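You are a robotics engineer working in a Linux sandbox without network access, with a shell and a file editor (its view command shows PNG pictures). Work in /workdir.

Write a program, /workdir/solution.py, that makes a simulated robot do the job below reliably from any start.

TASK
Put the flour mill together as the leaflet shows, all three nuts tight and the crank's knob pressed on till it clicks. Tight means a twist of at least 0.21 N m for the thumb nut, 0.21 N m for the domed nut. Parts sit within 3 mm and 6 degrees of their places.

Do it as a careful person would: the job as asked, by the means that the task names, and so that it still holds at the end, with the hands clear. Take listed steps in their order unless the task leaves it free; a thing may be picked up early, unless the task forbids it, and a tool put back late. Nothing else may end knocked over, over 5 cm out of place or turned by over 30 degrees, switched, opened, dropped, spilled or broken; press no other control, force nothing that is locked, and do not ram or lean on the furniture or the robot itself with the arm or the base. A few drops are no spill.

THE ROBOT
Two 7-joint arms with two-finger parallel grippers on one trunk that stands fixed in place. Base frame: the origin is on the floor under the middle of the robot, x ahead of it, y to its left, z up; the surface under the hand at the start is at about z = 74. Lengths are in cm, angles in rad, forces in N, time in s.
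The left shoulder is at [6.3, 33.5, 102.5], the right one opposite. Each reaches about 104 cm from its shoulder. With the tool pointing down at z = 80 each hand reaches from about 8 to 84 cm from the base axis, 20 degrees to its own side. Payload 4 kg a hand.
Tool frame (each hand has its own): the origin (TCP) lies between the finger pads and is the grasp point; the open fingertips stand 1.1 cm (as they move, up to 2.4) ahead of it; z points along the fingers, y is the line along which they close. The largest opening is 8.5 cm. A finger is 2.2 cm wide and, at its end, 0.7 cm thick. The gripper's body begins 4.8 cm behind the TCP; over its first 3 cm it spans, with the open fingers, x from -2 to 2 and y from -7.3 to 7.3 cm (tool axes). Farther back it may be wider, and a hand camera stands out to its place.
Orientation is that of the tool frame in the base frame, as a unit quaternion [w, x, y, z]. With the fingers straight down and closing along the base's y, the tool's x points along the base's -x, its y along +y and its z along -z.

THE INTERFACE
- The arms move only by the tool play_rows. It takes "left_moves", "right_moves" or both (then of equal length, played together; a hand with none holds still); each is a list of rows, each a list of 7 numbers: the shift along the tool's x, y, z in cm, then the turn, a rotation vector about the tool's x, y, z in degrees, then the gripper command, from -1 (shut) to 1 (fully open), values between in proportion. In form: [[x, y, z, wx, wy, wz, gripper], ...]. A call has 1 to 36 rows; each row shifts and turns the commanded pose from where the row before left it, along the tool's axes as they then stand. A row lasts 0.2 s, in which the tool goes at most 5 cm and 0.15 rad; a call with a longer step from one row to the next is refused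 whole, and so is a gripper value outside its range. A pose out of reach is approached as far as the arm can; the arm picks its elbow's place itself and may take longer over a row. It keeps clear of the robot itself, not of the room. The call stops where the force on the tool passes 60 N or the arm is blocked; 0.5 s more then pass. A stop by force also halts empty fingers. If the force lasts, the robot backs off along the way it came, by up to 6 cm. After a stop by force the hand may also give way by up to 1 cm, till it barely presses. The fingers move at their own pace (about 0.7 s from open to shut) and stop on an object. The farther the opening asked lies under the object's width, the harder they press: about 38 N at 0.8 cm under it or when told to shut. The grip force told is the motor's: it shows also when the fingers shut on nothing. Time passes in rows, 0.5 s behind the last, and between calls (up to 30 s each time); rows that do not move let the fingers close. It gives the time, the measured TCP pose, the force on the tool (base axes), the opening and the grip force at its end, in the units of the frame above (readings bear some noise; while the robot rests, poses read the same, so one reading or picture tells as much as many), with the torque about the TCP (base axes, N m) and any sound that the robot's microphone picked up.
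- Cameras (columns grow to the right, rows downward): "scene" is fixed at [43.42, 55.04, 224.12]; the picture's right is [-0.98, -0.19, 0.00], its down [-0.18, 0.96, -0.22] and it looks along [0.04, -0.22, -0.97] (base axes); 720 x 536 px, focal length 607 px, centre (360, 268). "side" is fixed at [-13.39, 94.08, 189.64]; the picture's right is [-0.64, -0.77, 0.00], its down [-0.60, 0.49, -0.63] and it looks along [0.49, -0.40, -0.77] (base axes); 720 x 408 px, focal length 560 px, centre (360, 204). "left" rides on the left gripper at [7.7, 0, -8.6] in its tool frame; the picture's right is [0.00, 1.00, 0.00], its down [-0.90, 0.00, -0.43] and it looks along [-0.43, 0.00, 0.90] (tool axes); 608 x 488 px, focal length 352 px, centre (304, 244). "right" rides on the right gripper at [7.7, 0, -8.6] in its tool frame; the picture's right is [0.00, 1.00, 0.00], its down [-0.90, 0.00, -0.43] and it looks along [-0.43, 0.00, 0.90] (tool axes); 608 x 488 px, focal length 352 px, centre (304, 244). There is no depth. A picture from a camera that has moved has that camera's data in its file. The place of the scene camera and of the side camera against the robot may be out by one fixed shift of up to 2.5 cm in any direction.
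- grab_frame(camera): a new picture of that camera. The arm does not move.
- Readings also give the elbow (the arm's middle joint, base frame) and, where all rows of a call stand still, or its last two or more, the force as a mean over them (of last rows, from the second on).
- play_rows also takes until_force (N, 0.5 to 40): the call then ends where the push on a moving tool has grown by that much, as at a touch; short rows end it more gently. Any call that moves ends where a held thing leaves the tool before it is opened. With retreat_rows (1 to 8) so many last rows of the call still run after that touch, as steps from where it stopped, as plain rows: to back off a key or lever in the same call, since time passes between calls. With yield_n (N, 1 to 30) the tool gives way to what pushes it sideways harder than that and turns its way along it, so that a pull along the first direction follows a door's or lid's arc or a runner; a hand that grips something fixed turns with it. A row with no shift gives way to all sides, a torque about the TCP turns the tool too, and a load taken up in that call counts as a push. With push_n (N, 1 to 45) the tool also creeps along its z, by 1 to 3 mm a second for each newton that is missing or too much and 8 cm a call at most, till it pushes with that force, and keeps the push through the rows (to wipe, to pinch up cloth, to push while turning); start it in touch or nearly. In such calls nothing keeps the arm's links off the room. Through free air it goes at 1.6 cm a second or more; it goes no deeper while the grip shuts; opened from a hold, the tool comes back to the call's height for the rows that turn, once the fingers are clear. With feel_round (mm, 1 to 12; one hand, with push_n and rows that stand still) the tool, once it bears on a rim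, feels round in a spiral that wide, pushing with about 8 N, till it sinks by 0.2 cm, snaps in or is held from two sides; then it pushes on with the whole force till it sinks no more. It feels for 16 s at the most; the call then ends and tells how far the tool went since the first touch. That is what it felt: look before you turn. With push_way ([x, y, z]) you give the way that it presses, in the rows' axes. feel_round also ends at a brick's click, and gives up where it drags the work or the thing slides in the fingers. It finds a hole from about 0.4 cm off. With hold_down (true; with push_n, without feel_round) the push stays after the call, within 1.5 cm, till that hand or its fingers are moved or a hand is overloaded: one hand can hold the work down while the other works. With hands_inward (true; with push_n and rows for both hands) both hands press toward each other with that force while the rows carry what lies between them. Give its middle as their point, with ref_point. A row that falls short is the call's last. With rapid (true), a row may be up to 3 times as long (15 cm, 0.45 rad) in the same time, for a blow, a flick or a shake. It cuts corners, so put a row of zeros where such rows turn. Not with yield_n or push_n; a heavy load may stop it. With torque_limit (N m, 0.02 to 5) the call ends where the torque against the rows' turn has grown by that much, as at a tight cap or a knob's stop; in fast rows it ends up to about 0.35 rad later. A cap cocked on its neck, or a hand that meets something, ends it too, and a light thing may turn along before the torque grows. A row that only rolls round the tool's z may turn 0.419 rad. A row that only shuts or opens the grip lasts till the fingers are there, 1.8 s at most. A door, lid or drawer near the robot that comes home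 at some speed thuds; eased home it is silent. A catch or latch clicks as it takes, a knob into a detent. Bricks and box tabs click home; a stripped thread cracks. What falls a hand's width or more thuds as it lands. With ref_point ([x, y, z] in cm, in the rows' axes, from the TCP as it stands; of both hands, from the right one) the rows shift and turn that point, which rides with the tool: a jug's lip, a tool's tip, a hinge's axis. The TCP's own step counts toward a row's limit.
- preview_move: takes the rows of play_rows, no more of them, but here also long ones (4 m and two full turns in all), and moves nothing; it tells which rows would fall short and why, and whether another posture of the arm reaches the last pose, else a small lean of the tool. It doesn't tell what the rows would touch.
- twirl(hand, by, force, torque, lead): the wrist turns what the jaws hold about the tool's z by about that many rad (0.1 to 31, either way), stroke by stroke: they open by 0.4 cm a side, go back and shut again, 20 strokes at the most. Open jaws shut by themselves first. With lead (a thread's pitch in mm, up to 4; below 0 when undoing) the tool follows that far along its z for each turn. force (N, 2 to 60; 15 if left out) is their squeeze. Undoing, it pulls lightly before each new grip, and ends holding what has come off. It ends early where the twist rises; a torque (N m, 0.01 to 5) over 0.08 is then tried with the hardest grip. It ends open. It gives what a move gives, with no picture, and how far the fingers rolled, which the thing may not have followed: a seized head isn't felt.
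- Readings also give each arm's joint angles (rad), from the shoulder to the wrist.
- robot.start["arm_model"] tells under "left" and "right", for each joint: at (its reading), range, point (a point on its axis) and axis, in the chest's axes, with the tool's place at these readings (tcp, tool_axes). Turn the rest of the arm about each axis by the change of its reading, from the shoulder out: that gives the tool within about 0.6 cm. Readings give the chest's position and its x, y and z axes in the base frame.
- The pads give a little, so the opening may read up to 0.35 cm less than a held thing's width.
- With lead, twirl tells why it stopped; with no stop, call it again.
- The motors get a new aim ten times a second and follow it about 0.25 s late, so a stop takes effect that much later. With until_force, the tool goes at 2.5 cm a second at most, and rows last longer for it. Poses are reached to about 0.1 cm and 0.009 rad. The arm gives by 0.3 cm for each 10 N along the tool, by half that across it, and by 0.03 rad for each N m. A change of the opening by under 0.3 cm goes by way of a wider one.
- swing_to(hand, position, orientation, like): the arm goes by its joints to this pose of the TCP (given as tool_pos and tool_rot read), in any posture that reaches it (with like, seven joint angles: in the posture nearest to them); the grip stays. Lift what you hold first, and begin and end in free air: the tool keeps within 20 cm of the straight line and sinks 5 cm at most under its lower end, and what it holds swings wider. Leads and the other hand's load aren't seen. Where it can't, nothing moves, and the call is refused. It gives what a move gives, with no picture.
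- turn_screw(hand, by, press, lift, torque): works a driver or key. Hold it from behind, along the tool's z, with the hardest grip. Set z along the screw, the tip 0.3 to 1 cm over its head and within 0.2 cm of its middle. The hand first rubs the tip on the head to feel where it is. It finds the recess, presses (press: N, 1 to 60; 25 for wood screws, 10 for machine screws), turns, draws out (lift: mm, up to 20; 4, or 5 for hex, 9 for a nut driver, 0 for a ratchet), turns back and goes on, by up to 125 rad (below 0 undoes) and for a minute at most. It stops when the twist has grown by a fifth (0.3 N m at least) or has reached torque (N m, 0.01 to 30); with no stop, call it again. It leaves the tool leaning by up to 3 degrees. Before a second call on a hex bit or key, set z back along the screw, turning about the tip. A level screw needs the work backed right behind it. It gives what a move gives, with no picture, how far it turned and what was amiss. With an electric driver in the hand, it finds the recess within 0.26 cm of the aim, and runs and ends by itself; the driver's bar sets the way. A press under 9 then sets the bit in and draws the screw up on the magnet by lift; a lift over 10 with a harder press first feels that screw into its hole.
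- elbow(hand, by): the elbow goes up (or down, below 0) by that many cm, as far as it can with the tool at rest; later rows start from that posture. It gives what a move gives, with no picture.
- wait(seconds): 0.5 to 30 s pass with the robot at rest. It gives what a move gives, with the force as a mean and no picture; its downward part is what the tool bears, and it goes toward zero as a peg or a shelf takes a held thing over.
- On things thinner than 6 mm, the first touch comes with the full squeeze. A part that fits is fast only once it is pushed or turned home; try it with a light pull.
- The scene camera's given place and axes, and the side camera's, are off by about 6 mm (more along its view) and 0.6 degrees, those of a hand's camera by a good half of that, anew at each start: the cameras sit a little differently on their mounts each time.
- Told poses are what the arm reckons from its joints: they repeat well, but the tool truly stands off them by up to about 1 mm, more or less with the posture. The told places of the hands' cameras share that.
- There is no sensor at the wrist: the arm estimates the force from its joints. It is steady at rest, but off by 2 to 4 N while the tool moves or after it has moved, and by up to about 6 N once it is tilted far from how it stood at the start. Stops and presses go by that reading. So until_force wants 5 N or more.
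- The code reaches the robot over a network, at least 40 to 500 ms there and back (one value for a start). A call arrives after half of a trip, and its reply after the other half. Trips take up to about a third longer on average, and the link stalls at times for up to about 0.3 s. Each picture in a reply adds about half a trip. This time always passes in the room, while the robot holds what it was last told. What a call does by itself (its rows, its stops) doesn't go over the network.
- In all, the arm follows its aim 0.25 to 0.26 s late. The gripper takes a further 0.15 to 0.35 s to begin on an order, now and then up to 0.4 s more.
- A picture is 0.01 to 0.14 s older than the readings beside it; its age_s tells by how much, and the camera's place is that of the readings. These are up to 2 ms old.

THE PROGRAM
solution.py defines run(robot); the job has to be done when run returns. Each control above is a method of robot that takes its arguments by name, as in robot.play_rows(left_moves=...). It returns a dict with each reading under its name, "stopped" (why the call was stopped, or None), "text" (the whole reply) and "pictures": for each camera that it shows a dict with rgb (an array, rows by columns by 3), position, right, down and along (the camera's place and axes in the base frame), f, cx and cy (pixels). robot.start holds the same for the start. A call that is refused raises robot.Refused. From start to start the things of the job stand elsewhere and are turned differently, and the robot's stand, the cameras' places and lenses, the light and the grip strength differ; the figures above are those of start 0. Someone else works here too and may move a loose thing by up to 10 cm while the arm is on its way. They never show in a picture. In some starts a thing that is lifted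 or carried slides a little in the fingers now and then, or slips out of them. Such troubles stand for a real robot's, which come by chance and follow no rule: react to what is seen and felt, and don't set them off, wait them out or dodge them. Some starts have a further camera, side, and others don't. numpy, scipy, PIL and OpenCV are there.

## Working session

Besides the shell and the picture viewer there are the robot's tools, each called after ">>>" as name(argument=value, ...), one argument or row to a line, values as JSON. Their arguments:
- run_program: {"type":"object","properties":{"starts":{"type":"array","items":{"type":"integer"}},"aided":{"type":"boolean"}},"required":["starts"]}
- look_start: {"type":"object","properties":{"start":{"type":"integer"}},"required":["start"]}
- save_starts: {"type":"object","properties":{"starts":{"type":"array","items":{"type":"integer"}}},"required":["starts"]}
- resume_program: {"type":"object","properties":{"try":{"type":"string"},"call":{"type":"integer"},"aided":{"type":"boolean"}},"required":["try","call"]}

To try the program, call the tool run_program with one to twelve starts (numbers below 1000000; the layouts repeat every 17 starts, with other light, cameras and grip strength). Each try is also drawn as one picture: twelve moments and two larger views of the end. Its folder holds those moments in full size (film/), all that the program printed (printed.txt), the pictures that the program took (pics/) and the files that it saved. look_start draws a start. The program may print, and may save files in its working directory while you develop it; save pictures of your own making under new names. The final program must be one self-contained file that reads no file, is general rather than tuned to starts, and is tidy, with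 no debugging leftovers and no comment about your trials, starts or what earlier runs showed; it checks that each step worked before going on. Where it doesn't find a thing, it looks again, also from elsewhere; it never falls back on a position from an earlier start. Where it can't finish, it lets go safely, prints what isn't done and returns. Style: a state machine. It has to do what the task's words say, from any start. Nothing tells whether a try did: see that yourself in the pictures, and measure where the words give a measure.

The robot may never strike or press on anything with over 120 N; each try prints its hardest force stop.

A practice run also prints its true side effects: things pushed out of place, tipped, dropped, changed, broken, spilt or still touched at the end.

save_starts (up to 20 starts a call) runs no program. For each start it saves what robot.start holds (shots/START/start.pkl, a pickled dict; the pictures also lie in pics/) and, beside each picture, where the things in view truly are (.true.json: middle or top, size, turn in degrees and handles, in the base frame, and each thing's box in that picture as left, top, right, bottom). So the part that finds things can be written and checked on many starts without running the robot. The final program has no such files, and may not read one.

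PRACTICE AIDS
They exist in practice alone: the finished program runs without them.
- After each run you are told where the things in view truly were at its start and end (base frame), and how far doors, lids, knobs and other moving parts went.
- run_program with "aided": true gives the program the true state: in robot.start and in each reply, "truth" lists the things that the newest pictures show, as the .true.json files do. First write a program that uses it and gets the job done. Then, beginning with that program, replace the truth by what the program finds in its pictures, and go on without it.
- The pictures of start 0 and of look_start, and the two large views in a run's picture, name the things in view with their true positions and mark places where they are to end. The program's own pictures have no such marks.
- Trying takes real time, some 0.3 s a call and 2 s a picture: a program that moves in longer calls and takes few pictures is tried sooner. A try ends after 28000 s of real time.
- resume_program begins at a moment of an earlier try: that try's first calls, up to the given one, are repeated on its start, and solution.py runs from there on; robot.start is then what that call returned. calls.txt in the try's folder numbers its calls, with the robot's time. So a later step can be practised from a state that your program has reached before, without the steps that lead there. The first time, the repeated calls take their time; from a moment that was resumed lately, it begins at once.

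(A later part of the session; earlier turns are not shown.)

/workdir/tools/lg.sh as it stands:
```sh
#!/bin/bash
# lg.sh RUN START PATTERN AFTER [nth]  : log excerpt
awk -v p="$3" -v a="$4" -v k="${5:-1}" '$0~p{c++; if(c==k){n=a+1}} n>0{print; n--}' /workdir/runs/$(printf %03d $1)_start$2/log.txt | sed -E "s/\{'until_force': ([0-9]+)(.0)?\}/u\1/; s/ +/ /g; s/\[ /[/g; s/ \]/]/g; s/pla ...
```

```bash
cd /workdir && cat src/40_vision.py
```

```text
# ---------------------------------------------------------------- pictures and fitting

def sample(image, pixels, border=cv2.BORDER_REPLICATE):
    """Bilinear samples of an image on a two-dimensional array of (column, row)."""
    return cv2.remap(image, pixels.astype(np.float32), None, cv2.INTER_LINEAR, borderMode=border)


def grain_of(image, faint=1.0):
    """Per pixel, the doubled direction across a crisp edge, of length 0 to 1."""
    def tensor(tones):
        dx, dy = (cv2.Sobel(tones, cv2.CV_32F, i, 1 - i, scale=1 / 8) for i in (1, 0))
        return (dx * dx - dy * dy).sum(2), 2 * (dx * dy).sum(2), (dx * dx + dy * dy).sum(2)

    cos, sin, power = tensor(image)
    crisp = np.maximum(np.sqrt(power) - 0.8 * np.sqrt(tensor(cv2.GaussianBlur(image, (0, 0), 3.5))[2]), 0) ** 2
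    weight = crisp / (crisp + faint ** 2) / (power + 1e-6)
    return np.dstack([cos * weight, sin * weight]).astype(np.float32)


class View:
    """A picture with the pose of its camera, and the solids of the hand that blocks part of it."""

    def __init__(self, picture, correction=np.eye(4)):
        axes = np.stack([picture['right'], picture['down'], picture['along']], 1)
        self.told = shift(*picture['position'])
        self.told[:3, :3] = Rotation.from_matrix(axes).as_matrix()
        self.pose = self.told @ correction
        self.rgb, self.focal = picture['rgb'], picture['f']
        self.middle = np.array([picture['cx'], picture['cy']]) - 0.5
        self.limits = np.array(self.rgb.shape[1::-1]) - 1
        self.blockers = []

    @property
    def eye(self):
        return self.pose[:3, 3]

    @cached_property
    def image(self):
        """The picture with its dark tones spread and its grain smoothed."""
        return cv2.GaussianBlur(100 * np.log(self.rgb.astype(np.float32) + 40), (0, 0), 0.7)

    @cached_property
    def grain(self):
        return grain_of(self.image)

    def coloured(self, colour):
        """A mask of the pixels that have the colour."""
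        tones = cv2.cvtColor(cv2.blur(self.rgb, (3, 3)).astype(np.float32) / 255, cv2.COLOR_RGB2HSV)
        tones[..., 0] = (tones[..., 0] + 30) % 360 - 30
        return np.max([cv2.inRange(tones, np.float64(low), np.float64(high)) for low, high in colour], 0)

    def pixels(self, in_camera):
        return self.middle + self.focal * in_camera[..., :2] / np.maximum(in_camera[..., 2:], 0.1)

    def project(self, points):
        return self.pixels((points - self.eye) @ self.pose[:3, :3])

    def shows(self, points, solids=(), margin=3):
        """Which of the points lie in the picture and behind none of the solids."""
        pixels = self.project(points)
        shown = np.all((pixels > margin) & (pixels < self.limits - margin), -1)
        if shown.any():
            middle = points.mean(0)
            ray, spread = self.eye - middle, np.linalg.norm(points - middle, axis=1).max()
            for solid in [*self.blockers, *solids]:
                offset = solid.pose[:3, 3] - middle
                aside = offset - min(max(offset @ ray / (ray @ ray), 0), 1) * ray
                if aside @ aside < (spread + solid.bulk) ** 2:
                    shown &= ~solid.hides(points, self.eye)
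        return shown

    def trace(self, shape, pose, solids=()):
        """The shown outline of a shape at a pose: its own points, their pixels and normals."""
        points, tangents = shape.outline(moved(inverse(pose), self.eye))
        world = moved(pose, points)
        pixels = self.project(world)
        shown = self.shows(world, solids)
        along = unit(self.project(moved(pose, points + 0.01 * tangents)) - pixels)
        return points[shown], pixels[shown], (along[:, ::-1] * [1, -1])[shown]

    def edges_near(self, pixels, normals, reach):
        """For each pixel, the offset along its normal to the likeliest edge, and a trust of 0 to 1."""
        steps = np.arange(-reach - 1.5, reach + 1.6, 0.5)
        lines = pixels[:, None] + steps[:, None] * normals[:, None]
        aside = (normals[:, ::-1] * [1, -1])[:, None]
        profile = sum(sample(self.image, lines + k * aside) for k in (-1.3, 0, 1.3)) / 3
        slope = np.linalg.norm(profile[:, 2:] - profile[:, :-2], axis=2)
        before, here, after, steps = slope[:, :-2], slope[:, 1:-1], slope[:, 2:], steps[2:-2]
        peaks = np.where((here >= before) & (here > after), here, 0)
        best = (peaks / (peaks + 8) * np.exp(-0.5 * (steps / reach) ** 2)).argmax(1)
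        rows = np.arange(len(best))
        before, here, after, peak = (each[rows, best] for each in (before, here, after, peaks))
        offsets = steps[best] + np.clip(0.25 * (after - before) / (2 * here - before - after + 1e-6), -0.3, 0.3)
        grain = sample(self.grain, (pixels + offsets[:, None] * normals)[None])[0]
        return offsets, np.maximum((grain * doubled(normals)).sum(1), 0) ** 2 * (peak > 0)


def doubled(normals):
    return np.c_[normals[:, 0] ** 2 - normals[:, 1] ** 2, 2 * normals[:, 0] * normals[:, 1]]


def adjust(sightings, poses_of, spreads, reaches, start=None):
    """Finds the parameters that lay outlines on the edges in pictures.

    A sighting is (view, shape, solids in the way); poses_of(parameters) gives a pose for each.
    Returns the parameters and the share of the outlines that is borne out, in their weaker direction.
    """
    spreads = np.array(spreads, float)
    scaled = np.zeros(len(spreads)) if start is None else start / spreads

    def measure(reach):
        found = []
        for (view, shape, solids), pose in zip(sightings, poses_of(scaled * spreads)):
            points, pixels, normals = view.trace(shape, pose, solids)
            offsets, trust = view.edges_near(pixels, normals, reach) if len(points) else np.zeros((2, 0))
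            found.append((points, pixels + offsets[:, None] * normals, normals, trust, offsets))
        return found

    def misses(values, found):
        return np.concatenate([((view.project(moved(pose, points)) - edges) * normals).sum(1)
                               for (view, _, _), pose, (points, edges, normals, _, _)
                               in zip(sightings, poses_of(values * spreads), found)])

    for reach in reaches:
        found = measure(reach)
        trust = np.concatenate([each[3] for each in found])
        miss = misses(scaled, found)
        slopes = np.array([misses(scaled + step, found) - miss for step in 1e-3 * np.eye(len(scaled))]) / 1e-3
        change = np.zeros(len(scaled))
        for tolerance in np.array([0.7, 0.45, 0.3, 0.3]) * reach:
            weighted = slopes * 0.5 * trust / (1 + ((miss + change @ slopes) / tolerance) ** 2) ** 2
            change = -np.linalg.solve(weighted @ slopes.T + np.eye(len(scaled)), weighted @ miss + scaled)
        scaled = scaled + change
    shares, counts = [], []
    for _, _, normals, trust, offsets in measure(2):
        borne = np.sqrt(trust) * np.exp(-0.5 * (offsets / 1.3) ** 2)
        ratio = np.linalg.solve(normals.T @ normals + 0.5 * np.eye(2), normals.T @ (borne[:, None] * normals))
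        shares.append(np.sort(np.linalg.eigvals(ratio).real) @ [0.85, 0.15])
        counts.append(len(normals))
    return scaled * spreads, float(np.dot(shares, counts) / max(sum(counts), 20))


def nudged(pose, pivot, values):
    """The pose shifted along and turned about the axes of the pivot."""
    axes, origin = pivot[:3, :3], pivot[:3, 3]
    return shift(*origin + axes @ values[:3]) @ twist(axes @ np.radians(values[3:])) @ shift(*-origin) @ pose


def fit(views, shape, pose, spreads, solids=(), reaches=(6, 4, 2.5, 2), pivot=None):
    """Refines the pose of a shape; returns it with the share of its outline that was seen."""
    pivot = shift(*moved(pose, shape.centre)) if pivot is None else pivot
    values, support = adjust([(view, shape, solids) for view in views],
                             lambda values: [nudged(pose, pivot, values)] * len(views), spreads, reaches)
    return nudged(pose, pivot, values), support


def fit_square(views, shape, pose, spreads, solids, pivot=None):
    """Like fit, for a round part with a square that may stand at any turn."""
    trials = [fit(views, shape, pose @ turn('z', yaw), spreads, solids, (4, 3, 2), pivot)
              for yaw in (0, 18, -18, 36, -36)]
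    return trials[np.argmax([support - 0.025 * bool(rank) for rank, (_, support) in enumerate(trials)])]


def sweep(view, shape, pose, limits, steps, solids=(), pivot=None):
    """The pose that suits the view best on a grid of nudges."""
    pivot = shift(*moved(pose, shape.centre)) if pivot is None else pivot
    points, _, normals = (thinned(each, 150) for each in view.trace(shape, pose, solids))
    if not len(points):
        return pose
    ranges = [np.arange(-(limit // step), limit // step + 1) * step for limit, step in zip(limits, np.repeat(steps, 3))]
    shifts = np.array(list(itertools.product(*ranges[:3])))
    grain, found = cv2.GaussianBlur(grain_of(view.image, 2.0), (0, 0), 1.5), []
    for turns in itertools.product(*ranges[3:]):
        places = moved(nudged(pose, pivot, [0, 0, 0, *turns]), points) + (shifts @ pivot[:3, :3].T)[:, None]
        match = (sample(grain, view.project(places), cv2.BORDER_CONSTANT) * doubled(normals)).sum(2)
        scores = np.maximum(match, 0).mean(1)
        found.append((scores.max(), *shifts[scores.argmax()], *turns))
    return nudged(pose, pivot, max(found)[1:])


def refit(view, shape, pose, spreads, limits, solids=(), pivot=None):
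    """Refines a pose that is most likely right to within `spreads`, but may have changed by up to `limits`."""
    near = fit([view], shape, pose, spreads, solids, (5, 3, 2), pivot)
    guess = sweep(view, shape, pose, limits, (0.1, min(4.0, 15 / shape.size)), solids, pivot)
    wider = np.where(limits, np.maximum(spreads, [0.2, 0.2, 0.2, 3, 3, 3]), spreads)
    far = fit([view], shape, guess, wider, solids, (5, 3, 2, 2), pivot)
    return far if far[1] > near[1] + 0.06 else near


def fit_held(view, kind, pose, pads, solids, is_known):
    """Refines the pose of a part between the pads, where it may have slid, or turned about their axis.

    The more of a change a fit takes, the better it has to be borne out.
    """
    shape, closing = kind.shape, view.tool[:3, 1]
    across = unit(np.cross(closing, pose[:3, 2] + 0.001 * view.tool[:3, 2]))
    pivot = shift(*pads)
    pivot[:3, :3] = np.c_[across, closing, np.cross(across, closing)]
    spin, flutes = {0: 0.01, 30: 4, 90: 2}.get(kind.period, 0.7), 15 * (kind is DOMED_NUT)
    step, doubt = min(5.0, 24 / shape.size), 0.05 if shape.size > 6.5 else 0.12

    def tried(guess, slide, tilt, handicap):
        found, support = fit([view], shape, guess, (slide, 0.06, slide, 0.3, tilt, spin), solids, (4, 3, 2, 2), pivot)
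        return support - handicap, found, support

    def swept(start, limits, steps):
        return sweep(view, shape, start, limits, steps, solids, pivot)

    trials = [tried(pose, 0.07, 0.6, 0),
              tried(swept(pose, (0.41, 0.11, 0.11, 0, 0, flutes), (0.05, 5)), 0.07, 0.6, 0.03),
              tried(swept(pose, (0.31, 0, 0.11, 0, 6, flutes), (0.1, step / 2)), 0.08, 2.5, doubt)]
    trials += [tried(swept(pose @ shift(z=-drop), (0.21, 0, 0.51, 0, 2, 0), (0.1, 1)), 0.2, 1, doubt + 0.02)
               for drop in np.arange(1, shape.high[2] / 3)]
    trials += [tried(swept(nudged(pose, pivot, [0, 0, 0, 0, tilt, 0]), (1.3, 0, 1.3, 0, 6, flutes / 1.5), (0.1, step)),
                     0.2, 3, doubt + 0.07) for tilt in range(-48, 49, 12)]
    if is_known:
        support = fit([view], shape, pose, np.ones(6), solids, ())[1]
        trials.append((support + 0.04, pose, support))
    return max(trials, key=lambda trial: trial[0])[1:]
```

```bash
cd /workdir && tools/lg.sh 14 47 "^PICK feed worm" 260 | tail -n +77 | grep -v "track BODY" | cut -c1-130 | awk 'NR<=175'; cat tools/tr.py
```

```text
 #293 737s l p34 u10 [-1.05 -0.25 100.45] F [-2 0 2] w 2.55 part [0.09 0.05 97.23] TOUCH 
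 #294 739s l p20 u7 [-0.96 -0.24 100.47] F [-2 0 2] w 2.55 part [0.19 0.04 97.25] TOUCH 
 #295 741s l p19 u7 [-0.95 -0.25 100.46] F [-2 0 2] w 2.55 part [0.2 0.06 97.24] TOUCH 
 look v63 call 296 TRUE [0.05 -0.03 98.9] yaw 89.0 tilt 1 z [97.4, 100.4]
 fit load WORM sup 0.53 c [0.17 0.01 98.69] d [-0.02 -0.01 -0.03] rot [-0.1 0 -0.1] yaw 88.3 tilt 1.3
!! SETBACK insert feed worm it does not go on
RECOVER feed worm cpu 129 
 #297 745s l p11 u12 [-0.92 -0.36 105.87] F [-2 0 0] w 2.55 part [0.27 -0.04 102.64] 
CARRY feed worm cpu 129 
 #298 747s l swing [-0.98 -0.28 105.8] F [-1 -1 0] w 2.55 part [0.08 0.01 102.52] 
 look v64 call 299 TRUE [-0.15 -0.13 104.2] yaw 90.0 tilt 0 z [102.7, 105.7]
 fit load WORM sup 0.53 c [0.03 -0.01 104.01] d [0 0 0.] rot [0 0 0.] yaw 89.7 tilt 0.3
 fit sight_spindle SPINDLE sup 0.53 c [-0.06 -0.03 90.4] d [-0.02 0 -0.] rot [0.1 -0.1 -0.5] yaw -0.7 tilt 0.7
 #300 751s l p2 [-1.26 -0.32 105.75] F [-1 0 1] w 2.55 part [-0.2 -0.03 102.48] 
 #301 752s l p2 [-1.22 -0.29 104.27] F [-1 0 2] w 2.55 part [-0.18 0.02 101.] 
 #302 754s l p2 [-1.2 -0.29 103.79] F [-1 0 1] w 2.55 part [-0.16 0.02 100.52] 
 lead_in [-0.18 0 -0.]
INSERT feed worm cpu 131 
 #303 759s l p20 u7 [-1.15 -0.29 100.46] F [-1 0 2] w 2.55 part [-0.08 0.02 97.2] TOUCH 
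 #304 761s l p20 u7 [-1.15 -0.29 100.46] F [-1 0 2] w 2.55 part [-0.08 0.01 97.2] TOUCH 
 #305 762s l p20 u7 [-1.13 -0.29 100.47] F [-2 -1 2] w 2.55 part [-0.08 -0.01 97.2] TOUCH 
 look v65 call 306 TRUE [-0.26 -0.04 98.9] yaw 90.0 tilt 0 z [97.4, 100.4]
 fit load WORM sup 0.55 c [-0.06 0.03 98.71] d [0 0 0.] rot [0 0 0.] yaw 89.4 tilt 0.3
 wiggle at 12.02 reach 0.25
 #307 766s l p2 [-1.13 -0.24 100.81] F [-2 -1 -1] w 2.55 part [-0.08 0.04 97.53] 
 #308 767s l p1 u10 [-1.28 -0.27 100.74] F [-1 -1 0] w 2.55 part [-0.23 0.01 97.46] 
 #309 774s l p34 u10 [-1.13 -0.3 100.48] F [-2 0 1] w 2.55 part [-0.04 -0.03 97.22] TOUCH 
 #310 775s l p20 u7 [-1.07 -0.33 100.47] F [-2 0 2] w 2.55 part [0.04 -0.06 97.21] TOUCH 
 #311 777s l p20 u7 [-1.12 -0.29 100.49] F [-1 0 1] w 2.55 part [-0.02 -0.01 97.23] TOUCH 
 look v66 call 312 TRUE [-0.16 -0.03 98.9] yaw 89.0 tilt 1 z [97.4, 100.4]
 fit load WORM sup 0.52 c [-0.02 -0.01 98.71] d [0 0 0.] rot [0 0 0.] yaw 88.4 tilt 0.6
 wiggle at 12.03 reach 0.37
 #313 781s l p2 [-1.15 -0.32 100.79] F [-1 -1 -1] w 2.55 part [-0.06 -0.01 97.52] 
 #314 782s l p1 u10 [-1.24 -0.28 100.77] F [-1 0 -1] w 2.55 part [-0.18 0.02 97.49] 
 #315 789s l p34 u10 [-1.11 -0.4 100.49] F [0 0 2] w 2.55 part [-0.08 0.04 97.22] TOUCH 
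 #316 791s l p20 u7 [-1.05 -0.47 100.46] F [-1 0 1] w 2.55 part [0 -0.04 97.19] TOUCH 
 #317 793s l p20 u7 [-1.03 -0.41 100.46] F [-2 0 1] w 2.55 part [0.02 -0.02 97.19] TOUCH 
 look v67 call 318 TRUE [-0.17 -0.05 98.9] yaw 96.0 tilt 1 z [97.4, 100.4]
 fit load WORM sup 0.50 c [-0.01 -0.02 98.7] d [0 0 0.] rot [0 0 0.] yaw 94.9 tilt 0.6
 wiggle at 12.03 reach 0.49
 #319 796s l p2 [-1.07 -0.36 100.73] F [-1 0 -1] w 2.55 part [-0.02 0.05 97.47] 
 #320 798s l p2 u10 [-1.22 -0.23 100.67] F [-1 0 1] w 2.55 part [-0.15 0.08 97.4] 
 #321 805s l p34 u10 [-1.23 -0.42 100.48] F [-1 -1 3] w 2.55 part [-0.17 0.03 97.22] TOUCH 
 #322 807s l p20 u7 [-1.14 -0.35 100.49] F [-1 0 3] w 2.55 part [-0.07 0.08 97.24] TOUCH 
 #323 808s l p20 u7 [-1.21 -0.32 100.49] F [-1 0 2] w 2.55 part [-0.13 0.07 97.23] TOUCH 
 look v68 call 324 TRUE [-0.35 -0.03 98.9] yaw 96.0 tilt 1 z [97.4, 100.4]
 fit load WORM sup 0.51 c [-0.15 0.1 98.73] d [0 0 0.] rot [0 0 0.] yaw 95.0 tilt 1.1
!! SETBACK insert feed worm it does not go on
RECOVER feed worm cpu 136 
 #325 813s l p11 u12 [-1.23 -0.3 105.73] F [-1 0 0] w 2.55 part [-0.13 0.09 102.48] 
SET_DOWN feed worm cpu 136 
 #326 818s l swing [10.33 -10.71 107.99] F [-3 0 0] w 2.55 part [12.68 -10.21 105.51] 
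 #328 823s l p17 [5.8 -24.53 99.21] F [-3 0 0] w 2.55 part [8.31 -25.18 96.92] 
 #329 826s l swing [-8.39 -21.2 85.37] F [0 -1 0] w 2.55 part [-7.27 -22.18 82.25] 
 #330 830s l swing [-14.48 -1.42 84.47] F [0 0 0] w 2.55 part [-14.79 -0.35 81.2] 
 look v69 call 331 TRUE [-14.85 -0.5 82.8] yaw -179.0 tilt 0 z [81.3, 84.3]
 fit load WORM sup 0.53 c [-14.82 -0.4 82.68] d [0 0 0.] rot [0 0 0.] yaw -179.9 tilt 0.2
 #332 835s l p11 u8 [-14.59 -1.47 79.04] F [2 0 2] w 2.55 part [-14.9 -0.43 75.76] 
 #333 837s l p6 u7 [-14.6 -1.46 78.38] F [2 0 2] w 2.55 part [-14.91 -0.42 75.1] 
 #334 839s l p1 [-14.58 -1.48 78.4] F [2 0 2] w 3.43 
 #335 842s l p13 u12 [-14.57 -1.64 84.5] F [1 0 0] w 3.43 
CHOOSE feed worm cpu 137 {'wswing_to': 255, 'wgrab_frame': 91, 'wprows': 747}
APPROACH feed worm cpu 137 
 #336 845s l swing [-14.51 -1.63 97.04] F [1 0 0] w 3.43 
 #337 849s l swing [-11.29 14.97 102.76] F [1 0 1] w 3.43 
 #338 852s l swing [-18.65 33.28 112.02] F [1 -1 0] w 3.43 
 #339 854s r p1 [-17.44 -65.78 112.01] F [2 0 -1] w 4.73 
 #340 857s r swing [0.42 -49.04 108.23] F [0 0 0] w 4.73 
 #341 860s r swing [4.83 -25.06 105.03] F [0 1 -1] w 4.73 
 #342 862s r swing [-2.89 -7.11 101.32] F [0 1 -1] w 4.73 
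 #343 866s r swing [-15.82 -0.97 96.97] F [1 2 -1] w 4.73 
 #344 868s r swing [-15.88 -0.96 83.44] F [2 2 -2] w 4.73 
 look v70 call 345 TRUE [-14.84 -0.6 76.7] yaw -178.0 tilt 0 z [75.2, 78.2]
 fit measure WORM sup 0.13 c [-14.8 -0.43 76.7] d [0.06 -0.05 0.] rot [0 0 0.3] yaw -179.6 tilt 0.0
 fit measure WORM sup 0.50 c [-14.65 -0.68 76.7] d [0.01 -0.01 -0.] rot [0 0 -0.7] yaw -177.3 tilt 0.0
 fit fit_square WORM sup 0.50 c [-14.66 -0.68 76.7] d [-0.01 0 0.] rot [0 0 -0.5] yaw -177.8 tilt 0.0
 fit fit_square WORM sup 0.40 c [-14.66 -0.68 76.7] d [-0.01 0 0.] rot [0 0 -0.3] yaw -159.6 tilt 0.0
 fit fit_square WORM sup 0.41 c [-14.66 -0.69 76.7] d [-0.01 0 0.] rot [0 0 0.3] yaw 165.0 tilt 0.0
 fit fit_square WORM sup 0.35 c [-14.65 -0.69 76.7] d [0 -0.01 0.] rot [0 0 -0.4] yaw -141.7 tilt 0.0
 fit fit_square WORM sup 0.33 c [-14.66 -0.69 76.7] d [-0.01 0 0.] rot [0 0 -0.] yaw 146.7 tilt 0.0
 likeness 0.50
 move right cost 4.6 fam (0, 0, 70, 1.15) w 2.5 spin 210 open 4.7 -> None
PICK feed worm cpu 138 
 #346 870s r p2 [-15.65 -1.27 82.44] F [1 3 -1] w 4.73 
 #347 873s r p10 u8 [-15.61 -1.31 77.53] F [1 2 -1] w 4.73 
 #348 875s r p2 [-15.61 -1.32 77.52] F [1 2 -1] w 4.73 
 #349 876s r p1 [-15.61 -1.33 77.53] F [2 2 -1] w 2.55 
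 #350 879s r p6 [-15.69 -1.34 83.4] F [2 3 -2] w 2.55 part [-14.73 -0.71 81.07] 
 look v71 call 351 TRUE [-14.95 -0.51 82.6] yaw -178.0 tilt 0 z [81.1, 84.1]
 fit load WORM sup 0.49 c [-14.72 -0.67 82.58] d [0.01 0.03 0.03] rot [0 0 0.2] yaw -177.7 tilt 0.1
CARRY feed worm cpu 139 
 #352 883s r swing [-15.76 -1.23 97.04] F [1 1 -2] w 2.55 part [-14.8 -0.58 94.75] 
 #353 885s r swing [-0.98 -0.56 104.86] F [1 2 -2] w 2.55 part [0.03 0.03 102.57] 
 look v72 call 354 TRUE [-0.15 0.28 104.1] yaw 179.0 tilt 0 z [102.6, 105.6]
 fit load WORM sup 0.51 c [-0.01 0.06 104.04] d [0 0 0.] rot [0 0 0.] yaw 179.0 tilt 0.1
 fit sight_spindle SPINDLE sup 0.50 c [0.12 -0.16 90.4] d [0.01 -0.01 0.] rot [0 0.1 0.1] yaw -0.8 tilt 0.7
 #355 889s r p2 [-0.8 -0.87 104.73] F [1 2 -2] w 2.55 part [0.21 -0.27 102.43] 
 #356 890s r p2 [-0.82 -0.8 103.29] F [2 2 -2] w 2.55 part [0.19 -0.2 100.99] 
 #357 891s r p2 [-0.82 -0.88 102.82] F [2 3 -1] w 2.55 part [0.18 -0.27 100.52] 
 lead_in [0.18 -0.26 -0.]
INSERT feed worm cpu 141 
 #358 896s r p20 u7 [-0.83 -0.88 98.75] F [2 2 0] w 2.55 part [0.17 -0.27 96.45] 
 #359 902s r p21 u7 [-0.86 -0.61 94.66] F [2 2 -1] w 2.55 part [0.14 0 92.36] 
 #360 907s r p21 u7 [-0.91 -0.46 90.66] F [1 0 0] w 2.55 part [0.09 0.14 88.36] 
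 #361 910s r p18 u7 [-0.89 -0.48 89.95] F [0 1 1] w 2.55 part [0.11 0.12 87.65] TOUCH 
 #362 912s r p14 u7 [-0.85 -0.48 89.87] F [2 1 -3] w 2.55 part [0.15 0.12 87.57] TOUCH 
 #363 915s r p14 u7 [-0.79 -0.47 88.24] F [2 -1 -3] w 2.55 part [0.23 0.11 85.95] TOUCH 
 #364 917s r p6 u7 [-0.81 -0.49 87.67] F [1 -3 2] w 2.55 part [0.2 0.1 85.38] 
 #365 919s r p1 u7 [-0.79 -0.49 87.64] F [0 -3 3] w 2.55 part [0.23 0.1 85.35] 
 look v73 call 366 TRUE [0.05 0.28 86.9] yaw 179.0 tilt 0 z [85.4, 88.4]
 fit load WORM sup 0.56 c [0.15 0.06 86.98] d [-0.1 -0.02 0.13] rot [0.1 -0.2 0.2] yaw 179.1 tilt 0.3
RELEASE feed worm cpu 141 
 #367 923s r p1 [-0.79 -0.54 87.59] F [1 2 0] w 3.41 
 #368 932s r p36 u12 [-0.67 -0.24 104.75] F [0 2 -1] w 3.41 
CHECK feed worm cpu 142 
 look v74 call 369 TRUE [-0.05 -0.02 86.7] yaw 178.0 tilt 0 z [85.2, 88.2]
 fit measure WORM sup 0.00 c [-0.01 -0.02 86.7] d [-0.01 -0.02 -0.] rot [0 0 0.] yaw 179.2 tilt 0.0
 fit measure WORM sup 0.02 c [-0.18 0.42 86.7] d [0.02 0.02 0.] rot [0 0 -0.] yaw -174.0 tilt 0.0
 fit fit_square WORM sup 0.00 c [-0.01 -0.02 86.7] d [0 0 0.] rot [0 0 0.] yaw 179.2 tilt 0.0
 fit fit_square WORM sup 0.00 c [-0.03 -0.06 86.7] d [-0.03 -0.04 -0.] rot [0 0 0.] yaw -162.8 tilt 0.0
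 fit fit_square WORM sup 0.00 c [-0.03 -0.06 86.7] d [-0.02 -0.03 -0.] rot [0 0 0.] yaw 161.2 tilt 0.0
 fit fit_square WORM sup 0.00 c [-0.03 -0.05 86.7] d [-0.02 -0.03 -0.] rot [0 0 0.] yaw -144.8 tilt 0.0
 fit fit_square WORM sup 0.00 c [-0.03 -0.05 86.7] d [-0.02 -0.03 -0.] rot [0 0 0.] yaw 143.2 tilt 0.0
 likeness 0.00
!! SETBACK check feed worm it is not in its place
RECOVER feed worm cpu 142 
SEARCH feed worm cpu 142 
 #370 936s r swing [7.1 -8.57 107.15] F [1 2 -1] w 3.41 
 #371 939s r swing [10.02 -27.55 108.23] F [1 1 -2] w 3.41 
 #372 942s r swing [2.05 -50.69 109.6] F [0 1 -1] w 3.41 
 #373 945s r swing [-17.43 -65.74 111.93] F [2 -1 -1] w 3.41 
 #374 953s l swing [-1.42 7.36 110.25] F [0 0 1] w 3.43 
 #375 955s l p1 [-1.42 7.36 110.25] F [0 0 1] w 8.51 
 look v75 call 376 TRUE [-0.05 -0.02 86.7] yaw 178.0 tilt 0 z [85.2, 88.2]
 #377 966s l swing [-2.44 -7.03 110.25] F [-1 1 1] w 8.51 
 look v76 call 378 TRUE [-0.05 -0.02 86.7] yaw 178.0 tilt 0 z [85.2, 88.2]
 #379 971s l swing [-5.46 9.23 106.69] F [-3 -3 1] w 8.51 
 look v77 call 380 TRUE [-0.05 -0.02 86.7] yaw 178.0 tilt 0 z [85.2, 88.2]
 fit find_started WORM sup 0.47 c [-0.03 0 86.69] d [-0.03 0 -0.01] rot [0.3 -1. -0.1] yaw -0.4 tilt 1.0
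 fit find_started WORM sup 0.47 c [-0.03 0 86.69] d [-0.03 0 -0.01] rot [0.3 -1. -0.1] yaw -0.4 tilt 1.0
 fit find_started WORM sup 0.47 c [-0.03 0 86.69] d [-0.03 0 -0.01] rot [0.3 -1. -0.1] yaw -0.4 tilt 1.0
 fit find_started WORM sup 0.47 c [-0.05 -0.01 86.86] d [-0.05 -0.01 -0.04] rot [-0.6 -1.3 0.6] yaw -2.7 tilt 1.4
 likeness 0.47
 likeness 0.47
 likeness 0.47
 likeness 0.47
 found feed worm (array([-0.05, -0.01, 86.86]), 1)
CHECK feed worm cpu 143 
 look v78 call 381 TRUE [-0.2 0.14 86.7] yaw 178.0 tilt 0 z [85.2, 88.2]
 fit measure WORM sup 0.63 c [0.03 0.02 86.7] d [0.06 0 0.] rot [0 0 0.5] yaw -2.3 tilt 1.4
 fit measure WORM sup 0.63 c [0.02 0.02 86.7] d [0.06 0 0.] rot [0 0 0.7] yaw -5.5 tilt 1.4
 fit fit_square WORM sup 0.63 c [0.03 0.02 86.7] d [0 0 0.] rot [0 0 0.4] yaw -1.8 tilt 1.4
 fit fit_square WORM sup 0.60 c [0.03 0.02 86.7] d [0 0 0.] rot [0 0 -0.1] yaw 15.6 tilt 1.4
 fit fit_square WORM sup 0.55 c [0.03 0.01 86.7] d [0.01 -0.01 0.] rot [0 0 0.1] yaw -20.2 tilt 1.4
 fit fit_square WORM sup 0.58 c [-0.01 0 86.7] d [-0.04 -0.02 0.] rot [0 0 -1.2] yaw 32.5 tilt 1.4
 fit fit_square WORM sup 0.52 c [0.03 0.02 86.7] d [0 0 0.] rot [0 0 -0.] yaw -38.3 tilt 1.4
 likeness 0.63
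CHOOSE feed worm cpu 144 {'wswing_to': 313, 'wgrab_frame': 103, 'wprows': 852}
APPROACH upper millstone cpu 144 
 #382 977s l p1 [-5.51 9.36 106.72] F [-2 -2 1] w 6.93 
 #383 981s l swing [-7.74 46.09 82.79] F [0 0 2] w 6.93 
 look v79 call 384 TRUE [-7.81 45.64 75.5] yaw 106.0 tilt 19 z [73.8, 77.2]
 fit measure UPPER_STONE sup 0.86 c [-7.87 45.54 75.38] d [-0.12 -0.02 0.01] rot [0.5 -0.2 0.1] yaw -0.3 tilt 18.2
 fit measure UPPER_STONE sup 0.86 c [-7.87 45.54 75.38] d [-0.02 -0.02 0.01] rot [0.5 -0.2 0.1] yaw -0.3 tilt 18.2
 likeness 0.86
 move left cost 9.8 fam (0, 0, 0, 1.15) w 4.75 spin 270 open 7.0 -> (array([-15.02, -0.03, 75.2]), 0, 0)
PICK upper millstone cpu 145 
 #385 983s l p2 [-7.8 46.02 81.91] F [-1 0 2] w 6.93 
 #386 986s l p11 u8 [-7.88 46. 76.95] F [0 0 2] w 6.93 
# tr.py RUN START name v0 v1 : truth of a part in the mill frame over views
import sys; sys.path.insert(0,'/workdir/tools')
from off import *
r=f'runs/{int(sys.argv[1]):03d}_start{sys.argv[2]}'; last=None
for n in range(int(sys.argv[4]),int(sys.argv[5])+1):
    d=pickle.load(open(f'{r}/v{n:03d}.pkl','rb'))
    print(n,d['tag'],*[f"{t['name'][:6]} {moved(inverse(d['mill']),t['centre']).round(2)} y{t['yaw']:.0f} t{t['tilt']}" for t in d['truth'] or [] if re.search(sys.argv[3],t['name'])])
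```

```bash
cd /workdir && cat src/35_kit.py
```

```text
# ---------------------------------------------------------------- the kit and the room
# In the mill's frame the origin lies on the floor under the spindle, and the drawers open toward -x.

TABLE, BOARD, PLINTH, DECK = 74.0, 75.2, 76.2, 82.2
ROD_Y, ROD_TOP, SLOT_Y, CRANK_ARM = 7.5, 96.78, 4.7, 9.5
LEAFLET = box(0, 12, 16.5, 60, 0, 33).at(shift(8.3, 0, TABLE) @ turn('y', 16))
LEAFLET_FOOT = box(8.5, 28, 16.8, 60, 70, 75)
ROOM = [box(-23.8, 28, -60, 60, 60, TABLE), box(27.5, 60, -150, 150, 0, 250), box(-30, 28, -150, -61, 0, 90.5),
        box(-20, 28, -150, -64, 0, 95), box(-130, -50, 29, 100, 0, 162), box(-130, 28, 88, 150, 0, 250),
        LEAFLET, LEAFLET_FOOT]
TRAY = Block(-21.48, 7.36, -43.87, 43.87, TABLE, BOARD)
STAND = Block(0.52, 4.9, -19.37, -14.98, BOARD, 77.37)
BASE = [Block(-6.53, 6.53, -9.98, 9.98, 79.75, DECK), Block(-6.3, 6.3, -9.73, 9.73, PLINTH - 0.1, 79.75),
        Block(-8.74, 6.3, -9.93, 9.93, BOARD, PLINTH - 0.1)]
RESTS = [Block(x0, x1, y - 0.5, y + 0.5, BOARD, 76) for x0, x1, rows
         in ((-11.9, -8.3, (-19, -25)), (-18.8, -14.4, (-23.5, -32.5))) for y in rows]
PEGS = [post(0.45, BOARD, top, x, y)
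        for x, y, top in ((2.7, -39, 76.4), (-4, -39, 76.4), (2.7, -24.4, 77.7), (2.7, -31.3, 77.7))]
RODS = [Lathe((DECK, 0.387), (95.05, 0.387), (95.05, 0.314), (ROD_TOP, 0.314), pose=shift(y=y))
        for y in (ROD_Y, -ROD_Y)]
OPENINGS = [tube(1, 80, DECK)] + [Block(-6.3, 4, y - 2.9, y + 2.9, PLINTH - 0.1, 79.75) for y in (SLOT_Y, -SLOT_Y)]
BODY = Shape([*BASE, *RODS], OPENINGS, 0.5)
MILL = Shape([*BASE, *RODS, TRAY, STAND], OPENINGS, 0.7)
HOLE = Shape([Block(-6.53, 6.53, -9.98, 9.98, -2.4, 0)], [tube(1, -2.2, 0)], 0.3)
ROD_TIP = Shape([Lathe((-5, 0.387), (-1.73, 0.387), (-1.73, 0.314), (0, 0.314))], step=0.1)
NUT_FOOT = Shape([tube(0.95, 0, 0.1)], [tube(0.37, 0, 0.1)], 0.1)
SUPPORTS = [TRAY, *RESTS, STAND, BASE[2], BASE[0]]


def ground_level(points):
    """The height of what a loose part would rest on, at points in the mill's frame."""
    level = np.full(len(points), TABLE, np.float32)
    for block in SUPPORTS:
        level[np.all((points[:, :2] > block.low[:2]) & (points[:, :2] < block.high[:2]), 1)] = block.high[2]
    return level


def tip_reach(opening):
    """How far the fingertips stand ahead of the TCP."""
    return float(np.sqrt(5.715 ** 2 - (opening / 2 - 0.49) ** 2) - 3.27)


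# The tool's pose in the part's frame. Grasps of one family differ only by their spin about the part's axis.
# The line of closing may slope by up to the sine `slope`.
Grasp = namedtuple('Grasp', 'tool width cost family spin slope')
# A grasp of this cost is too weak to fit a part with.
FETCH_ONLY = 7.0

# Colours, as lowest and highest (hue in degrees, saturation, value).
GLARE = [((-30, 0, 0.8), (330, 0.25, 1))]
PINE = [((33, 0.25, 0.55), (58, 0.72, 1))]
MAHOGANY = [((10, 0.7, 0.15), (27, 1, 1))]
WOOD = [((22, 0, 0), (60, 0.95, 1))]
DARK = [((22, 0, 0), (330, 0.85, 0.45)), ((-30, 0, 0), (330, 0.45, 0.75))]
GREEN = [((55, 0, 0), (330, 1, 1)), ((35, 0, 0), (55, 0.8, 0.6))]
WHITE = [((-30, 0, 0.55), (330, 0.33, 1)), ((27, 0, 0), (38, 0.5, 1))]
STEEL = [((-30, 0, 0), (330, 0.3, 1)), ((18, 0, 0), (40, 0.5, 1)), ((22, 0, 0), (36, 0.72, 0.65))]
BRONZE = [((19, 0.75, 0), (38, 1, 1)), ((30, 0.4, 0.9), (45, 1, 1))] + GLARE
BRASS = [((27, 0.72, 0), (60, 1, 1)), ((47, 0.2, 0.7), (62, 1, 1))] + GLARE
BRICK = [((8, 0.5, 0), (18.5, 0.88, 1))]
RED = [((-15, 0.4, 0), (12, 1, 1))]


class Grip:
    """A place where the pads can take a part: from the heights `low` up, or from `high` down if it is inverted.

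    The tool's heading is one of `yaws` at the spot `at`, and the whole may be spun about the part's axis.
    """

    ALL_ROUND = range(0, 360, 15)

    def __init__(self, width, low, high=None, at=(0, 0), yaws=(0,), spins=ALL_ROUND,
                 leans=(-35, -15, 0, 15, 25, 35, 55, 70), depths=(1.15, 0.45), cost=0.0, frame=np.eye(4)):
        self.width, self.grasps = width, []
        ends = [shift(z=low)] + ([] if high is None else [shift(z=high) @ turn('x', 180)])
        for (side, end), yaw, lean, depth in itertools.product(enumerate(ends), yaws, leans, depths):
            if lean == 0 and depth != depths[0]:
                continue
            rise = depth * np.cos(np.radians(lean)) + 1.1 * abs(np.sin(np.radians(lean)))
            tool = frame @ shift(*at) @ end @ shift(z=rise) @ aim(yaw, lean) @ shift(z=depth - tip_reach(width))
            price = cost + max(lean / 100, -lean / 12) + 1.5 * (depth != depths[0])
            self.grasps += [Grasp(turn('z', spin) @ tool, width, price, (self, side, yaw, lean, depth), spin,
                                  0.3 if len(spins) > 2 else 0.75) for spin in spins]


def flats(width, low, high=None, x=0.0, spins=(0,), **options):
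    """A grip across two faces that run along x."""
    return Grip(width, low, high, (x, 0), (0, 180), spins, **{'depths': (1.15,), **options})


def faces(thickness, low, x):
    """A grip across the top and the bottom of a part that lies on its side."""
    return flats(thickness, low, -low, x, leans=(0, 15, 35), cost=1, frame=shift(z=thickness / 2) @ turn('x', -90))


def ends(length):
    """Grips from end to end, to pull a lying part out of a tight spot."""
    return [Grip(length, low, yaws=(90, 270), leans=(0,), cost=4 + 2 * low, frame=shift(z=length / 2) @ turn('y', -90))
            for low in (-0.7, 0.05)]


class Kind:
    """A sort of part. Its origin lies in its foot, and z is up as it sits in the mill.

    period: the turn about z after which it looks the same, 0 if it is round
    lying: the turns that lay it on its side; reversible: whether it is the same upside down
    mark: points and their colour that tell it from a lookalike, if that is not simply its whole body
    """

    def __init__(self, name, colour, shape, grips, period=0, lying=(turn('y', 90),), reversible=False, mark=None):
        self.name, self.colour, self.shape, self.mark = name, colour, shape, mark or (shape.core, colour)
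        self.grasps = [grasp for grip in grips for grasp in grip.grasps]
        self.period, self.lying, self.reversible = period, lying, reversible


ON_EITHER_SIDE = turn('x', 90), turn('x', -90)
DRAWER = Kind(
    'drawer', WOOD,
    Shape([Block(-3.46, 5.75, -2.78, 2.78, 0, 3.1), Block(-3.96, -3.46, -2.8, 2.8, 0, 3.5),
           Lathe((0, 0.47), (0.95, 0.47), (0.95, 0.88), (1.8, 0.88), pose=shift(-3.96, 0, 1.92) @ turn('y', -90))],
          [Block(-3.46, 5.38, -2.4, 2.4, 0.44, 3.1)], 0.4),
    [flats(5.6, 1.0, 2.2, -2.3), flats(5.6, 1.7, x=-2.3, cost=1), flats(5.6, 1.0, 2.5, 2, cost=1), faces(3.1, 1, 0),
     flats(5.6, 0.5, x=-2.3, leans=(90,), cost=2),
     *(Grip(0.45, 1.5, at=(0.5, y), yaws=(0, 180), spins=(0,), depths=(1.15,), cost=2) for y in (2.59, -2.59))],
    360, (turn('y', 90), *ON_EITHER_SIDE),
    mark=(np.array([[x, y, 2.4] for x in (-5.5, -5.2) for y in (-0.4, 0, 0.4)]), WHITE))
BEARING = Kind(
    'bearing', BRONZE,
    Shape([Lathe((0, 0.98), (1.6, 0.98), (1.6, 1.54), (2.4, 1.54))], [Lathe((0, 0.63), (2.15, 0.63), (2.4, 0.78))]),
    [Grip(3.1, 1.72, 2.25), Grip(3.1, 0.6, cost=1)], lying=(turn('y', 68),))
SPINDLE = Kind(
    'spindle', STEEL,
    Shape([Lathe((0, 0.59), (2.2, 0.59), (2.2, 1.11), (2.6, 1.11)), square(0.58, 2.6, 7.1),
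           tube(0.59, 7.1, 16.62), square(0.405, 16.62, 17.72), tube(0.3, 17.72, 19.2)], step=0.25),
    [Grip(1.18, 13.2, depths=(1.5,)), Grip(1.18, 8, leans=(-35, 55), depths=(-0.45, -1.0), cost=2),
     Grip(1.18, 7.5, leans=(90,), depths=(0.5,), cost=2)],
    90, (turn('y', 92),))
LOWER_STONE = Kind(
    'lower millstone', BRICK, Shape([tube(2.4, 0, 1.8)], [square(0.63, 0, 1.8)]), [Grip(4.75, 0.2, 1.6)], 90)
WORM = Kind(
    'feed worm', STEEL, Shape([tube(1.13, 0, 3.0)], [square(0.63, 0, 3.0)]), [Grip(2.5, 0.4, 2.6), *ends(3)],
    90, reversible=True)
UPPER_STONE = Kind(
    'upper millstone', DARK, Shape([tube(2.4, 0, 1.5)], [tube(1.48, 0, 1.5)]), [Grip(4.75, 0.2, 1.4)],
    reversible=True)
CASE = Kind(
    'stone case', GREEN, Shape([tube(2.96, 0, 5.4)], [tube(2.5, 0, 5.4)], 0.3), [Grip(5.9, 2.3, 3.2), *ends(5.4)],
    reversible=True)
HOPPER = Kind(
    'hopper', WOOD,
    Shape([Lathe((0, 2.44), (0.65, 2.44), (0.65, 2.9), (1.15, 2.9), (1.15, 2.32), (5.2, 4.51), (7, 4.52))],
          [Lathe((0, 1.7), (1, 1.7), (5.3, 4.22), (7, 4.26))], 0.35),
    [Grip(0.35, 5.5, at=(0, 4.38), yaws=(0, 180), depths=(1.15,)),
     Grip(5.8, -0.3, 2.1, leans=(55, 70, 85), depths=(1.15,), cost=3)], lying=(turn('y', 70),))
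PILLAR = Kind(
    'pillar', DARK, Shape([tube(1, 0, 11.8)], [tube(0.5, 0, 11.8)], 0.3),
    [Grip(2.0, 8.2, depths=(1.5,)), Grip(2.0, 6, 5.8, leans=(-35, 55), depths=(0.15, -0.25), cost=2),
     Grip(2.0, 5.5, 6.3, leans=(90,), depths=(0.75,), cost=3)], reversible=True)
BRIDGE = Kind(
    'bridge bar', GREEN + GLARE,
    Shape([Block(-ROD_Y, ROD_Y, -1.11, 1.11, 0, 1), tube(2, 0, 1)] + [tube(1.4, 0, 1, x) for x in (ROD_Y, -ROD_Y)],
          [tube(1.03, 0, 1)] + [tube(0.47, 0, 1, x) for x in (ROD_Y, -ROD_Y)], 0.3),
    [flats(4.0, -0.3, leans=(0,)), flats(2.2, 0.15, x=3.3, spins=(0, 180), cost=-0.5), faces(1.0, 0.1, 0)],
    180, (turn('x', 90),), True)
BUSH = Kind(
    'bush', WHITE,
    Shape([Lathe((0, 0.97), (0.9, 0.97), (0.9, 1.36), (3.1, 1.36))], [Lathe((0, 0.62), (2.85, 0.62), (3.1, 0.79))]),
    [Grip(2.8, 1.15, 2.85), *ends(3.1)])
THUMB_NUT = Kind(
    'thumb nut', BRASS, Shape([Lathe((0, 0.9), (0.33, 0.9), (0.33, 1.33), (1.42, 1.33))], [tube(0.42, 0, 1.42)]),
    [Grip(2.75, 0.2, 1.2), *ends(1.4)])
CRANK = Kind(
    'crank', DARK,
    Shape([Block(0, CRANK_ARM, -0.8, 0.8, 0, 1.2), tube(1.29, 0, 1.2), tube(1.1, 0, 1.2, CRANK_ARM),
           Lathe((1.2, 0.39), (3.25, 0.39), (3.5, 0.25), pose=shift(CRANK_ARM))], [square(0.43, 0, 1.2)], 0.25),
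    [flats(1.6, 0.15, 1.15, 4.0), flats(1.55, 0.15, x=6.5, cost=1), flats(2.55, 0.15, cost=2.5),
     flats(2.2, -0.6, 1.8, CRANK_ARM, leans=(85,), cost=3), faces(1.2, 0.1, 4.5),
     Grip(0.75, 1.45, at=(CRANK_ARM, 0), yaws=(90, 270), spins=(0,), depths=(1.15,), cost=FETCH_ONLY)],
    360, (*ON_EITHER_SIDE, turn('y', 192)))
DOMED_NUT = Kind(
    'domed nut', STEEL,
    Shape([tube(0.93, 0, 0.4), Fluted(12, 0.035, (0.4, 1.38), (1.75, 1.38)),
           Lathe((1.65, 1.33), (1.85, 1.31), (2.05, 1.19), (2.25, 0.8), (2.42, 0.01))], [tube(0.33, 0, 1.4)], 0.15),
    [Grip(2.9, 0.25, 1.95, spins=range(15, 360, 30)), *ends(2.4)], 30,
    (turn('y', 90) @ turn('z', 15), turn('y', 158), turn('y', 158) @ turn('z', 15)))
KNOB = Kind(
    'knob', RED, Shape([Lathe((0, 1.08), (0.9, 1.08), (2.2, 1.44), (3.2, 1.44), (4.03, 1.0), (4.3, 0.01))]),
    [Grip(2.9, 1.2, 4.0), *ends(4.3)], lying=(turn('y', 90), turn('y', 79)))
DRAWER_PUSH = flats(0.0, 1.2, x=-6.86, leans=(0,))
CRANK_PIN = Grip(0.75, 0.25, leans=(55, 70, 85), depths=(0.9,))
NUTS = THUMB_NUT, DOMED_NUT
KEYED = LOWER_STONE, WORM, CRANK


class Part:
    """One step of the leaflet. The part goes to its seat against the direction `way`, over the length `stroke`."""

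    def __init__(self, kind, seat, mouth, way=UP):
        self.kind, self.seat, self.way = kind, seat, np.array(way, float)
        self.stroke = mouth - seat[:3, 3] @ self.way
        self.on_spindle = mouth == SPINDLE_TOP
        clear = self.way * (self.stroke + 1)
        self.lane = np.vstack([line(0 * UP, clear), line(clear, clear + (5 - 3.5 * self.way[2]) * UP)])
        self.pose = self.last_seen = None
        self.fitted, self.to_fasten = False, kind in (*NUTS, KNOB)
        self.missed_at, self.failed_grasps = [], []

    @property
    def solids(self):
        return [] if self.pose is None else [solid.at(self.pose) for solid in self.kind.shape.solids]

    @property
    def centre(self):
        return moved(self.pose, self.kind.shape.centre)

    def outline(self, pose):
        return moved(pose, thinned(self.kind.shape.points, 150))

    def doubts(self, pose):
        """How often the part was expected at this pose and was not there."""
        centre = shift(*self.kind.shape.centre)
        return sum(distance(pose @ centre, each @ centre) < 0.8 and angle(pose[:3, 2], each[:3, 2]) < 45
                   for each in self.missed_at)


SPINDLE_TOP, DRAWER_AJAR = 100.0, 4.55


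def leaflet():
    """The parts in the order in which they go on."""
    return [*(Part(DRAWER, shift(-2.35 - DRAWER_AJAR, y, PLINTH), 12.3, (-1, 0, 0)) for y in (SLOT_Y, -SLOT_Y)),
            Part(BEARING, shift(z=80.6), DECK),
            Part(SPINDLE, shift(z=80.8), 83.0),
            Part(LOWER_STONE, shift(z=83.4), SPINDLE_TOP),
            Part(WORM, shift(z=85.2), SPINDLE_TOP),
            Part(UPPER_STONE, shift(z=85.2), SPINDLE_TOP),
            Part(CASE, shift(z=DECK), SPINDLE_TOP),
            Part(HOPPER, shift(z=86.97), SPINDLE_TOP),
            *(Part(PILLAR, shift(0, y, DECK), ROD_TOP) for y in (ROD_Y, -ROD_Y)),
            Part(BRIDGE, shift(z=94.0) @ turn('z', 90), SPINDLE_TOP),
            Part(BUSH, shift(z=94.1), SPINDLE_TOP),
            *(Part(THUMB_NUT, shift(0, y, 95.0), ROD_TOP) for y in (ROD_Y, -ROD_Y)),
            Part(CRANK, shift(z=97.42) @ turn('z', -90), SPINDLE_TOP),
            Part(DOMED_NUT, shift(z=98.62), SPINDLE_TOP),
            Part(KNOB, shift(0, -CRANK_ARM, 98.62), 100.92)]
```

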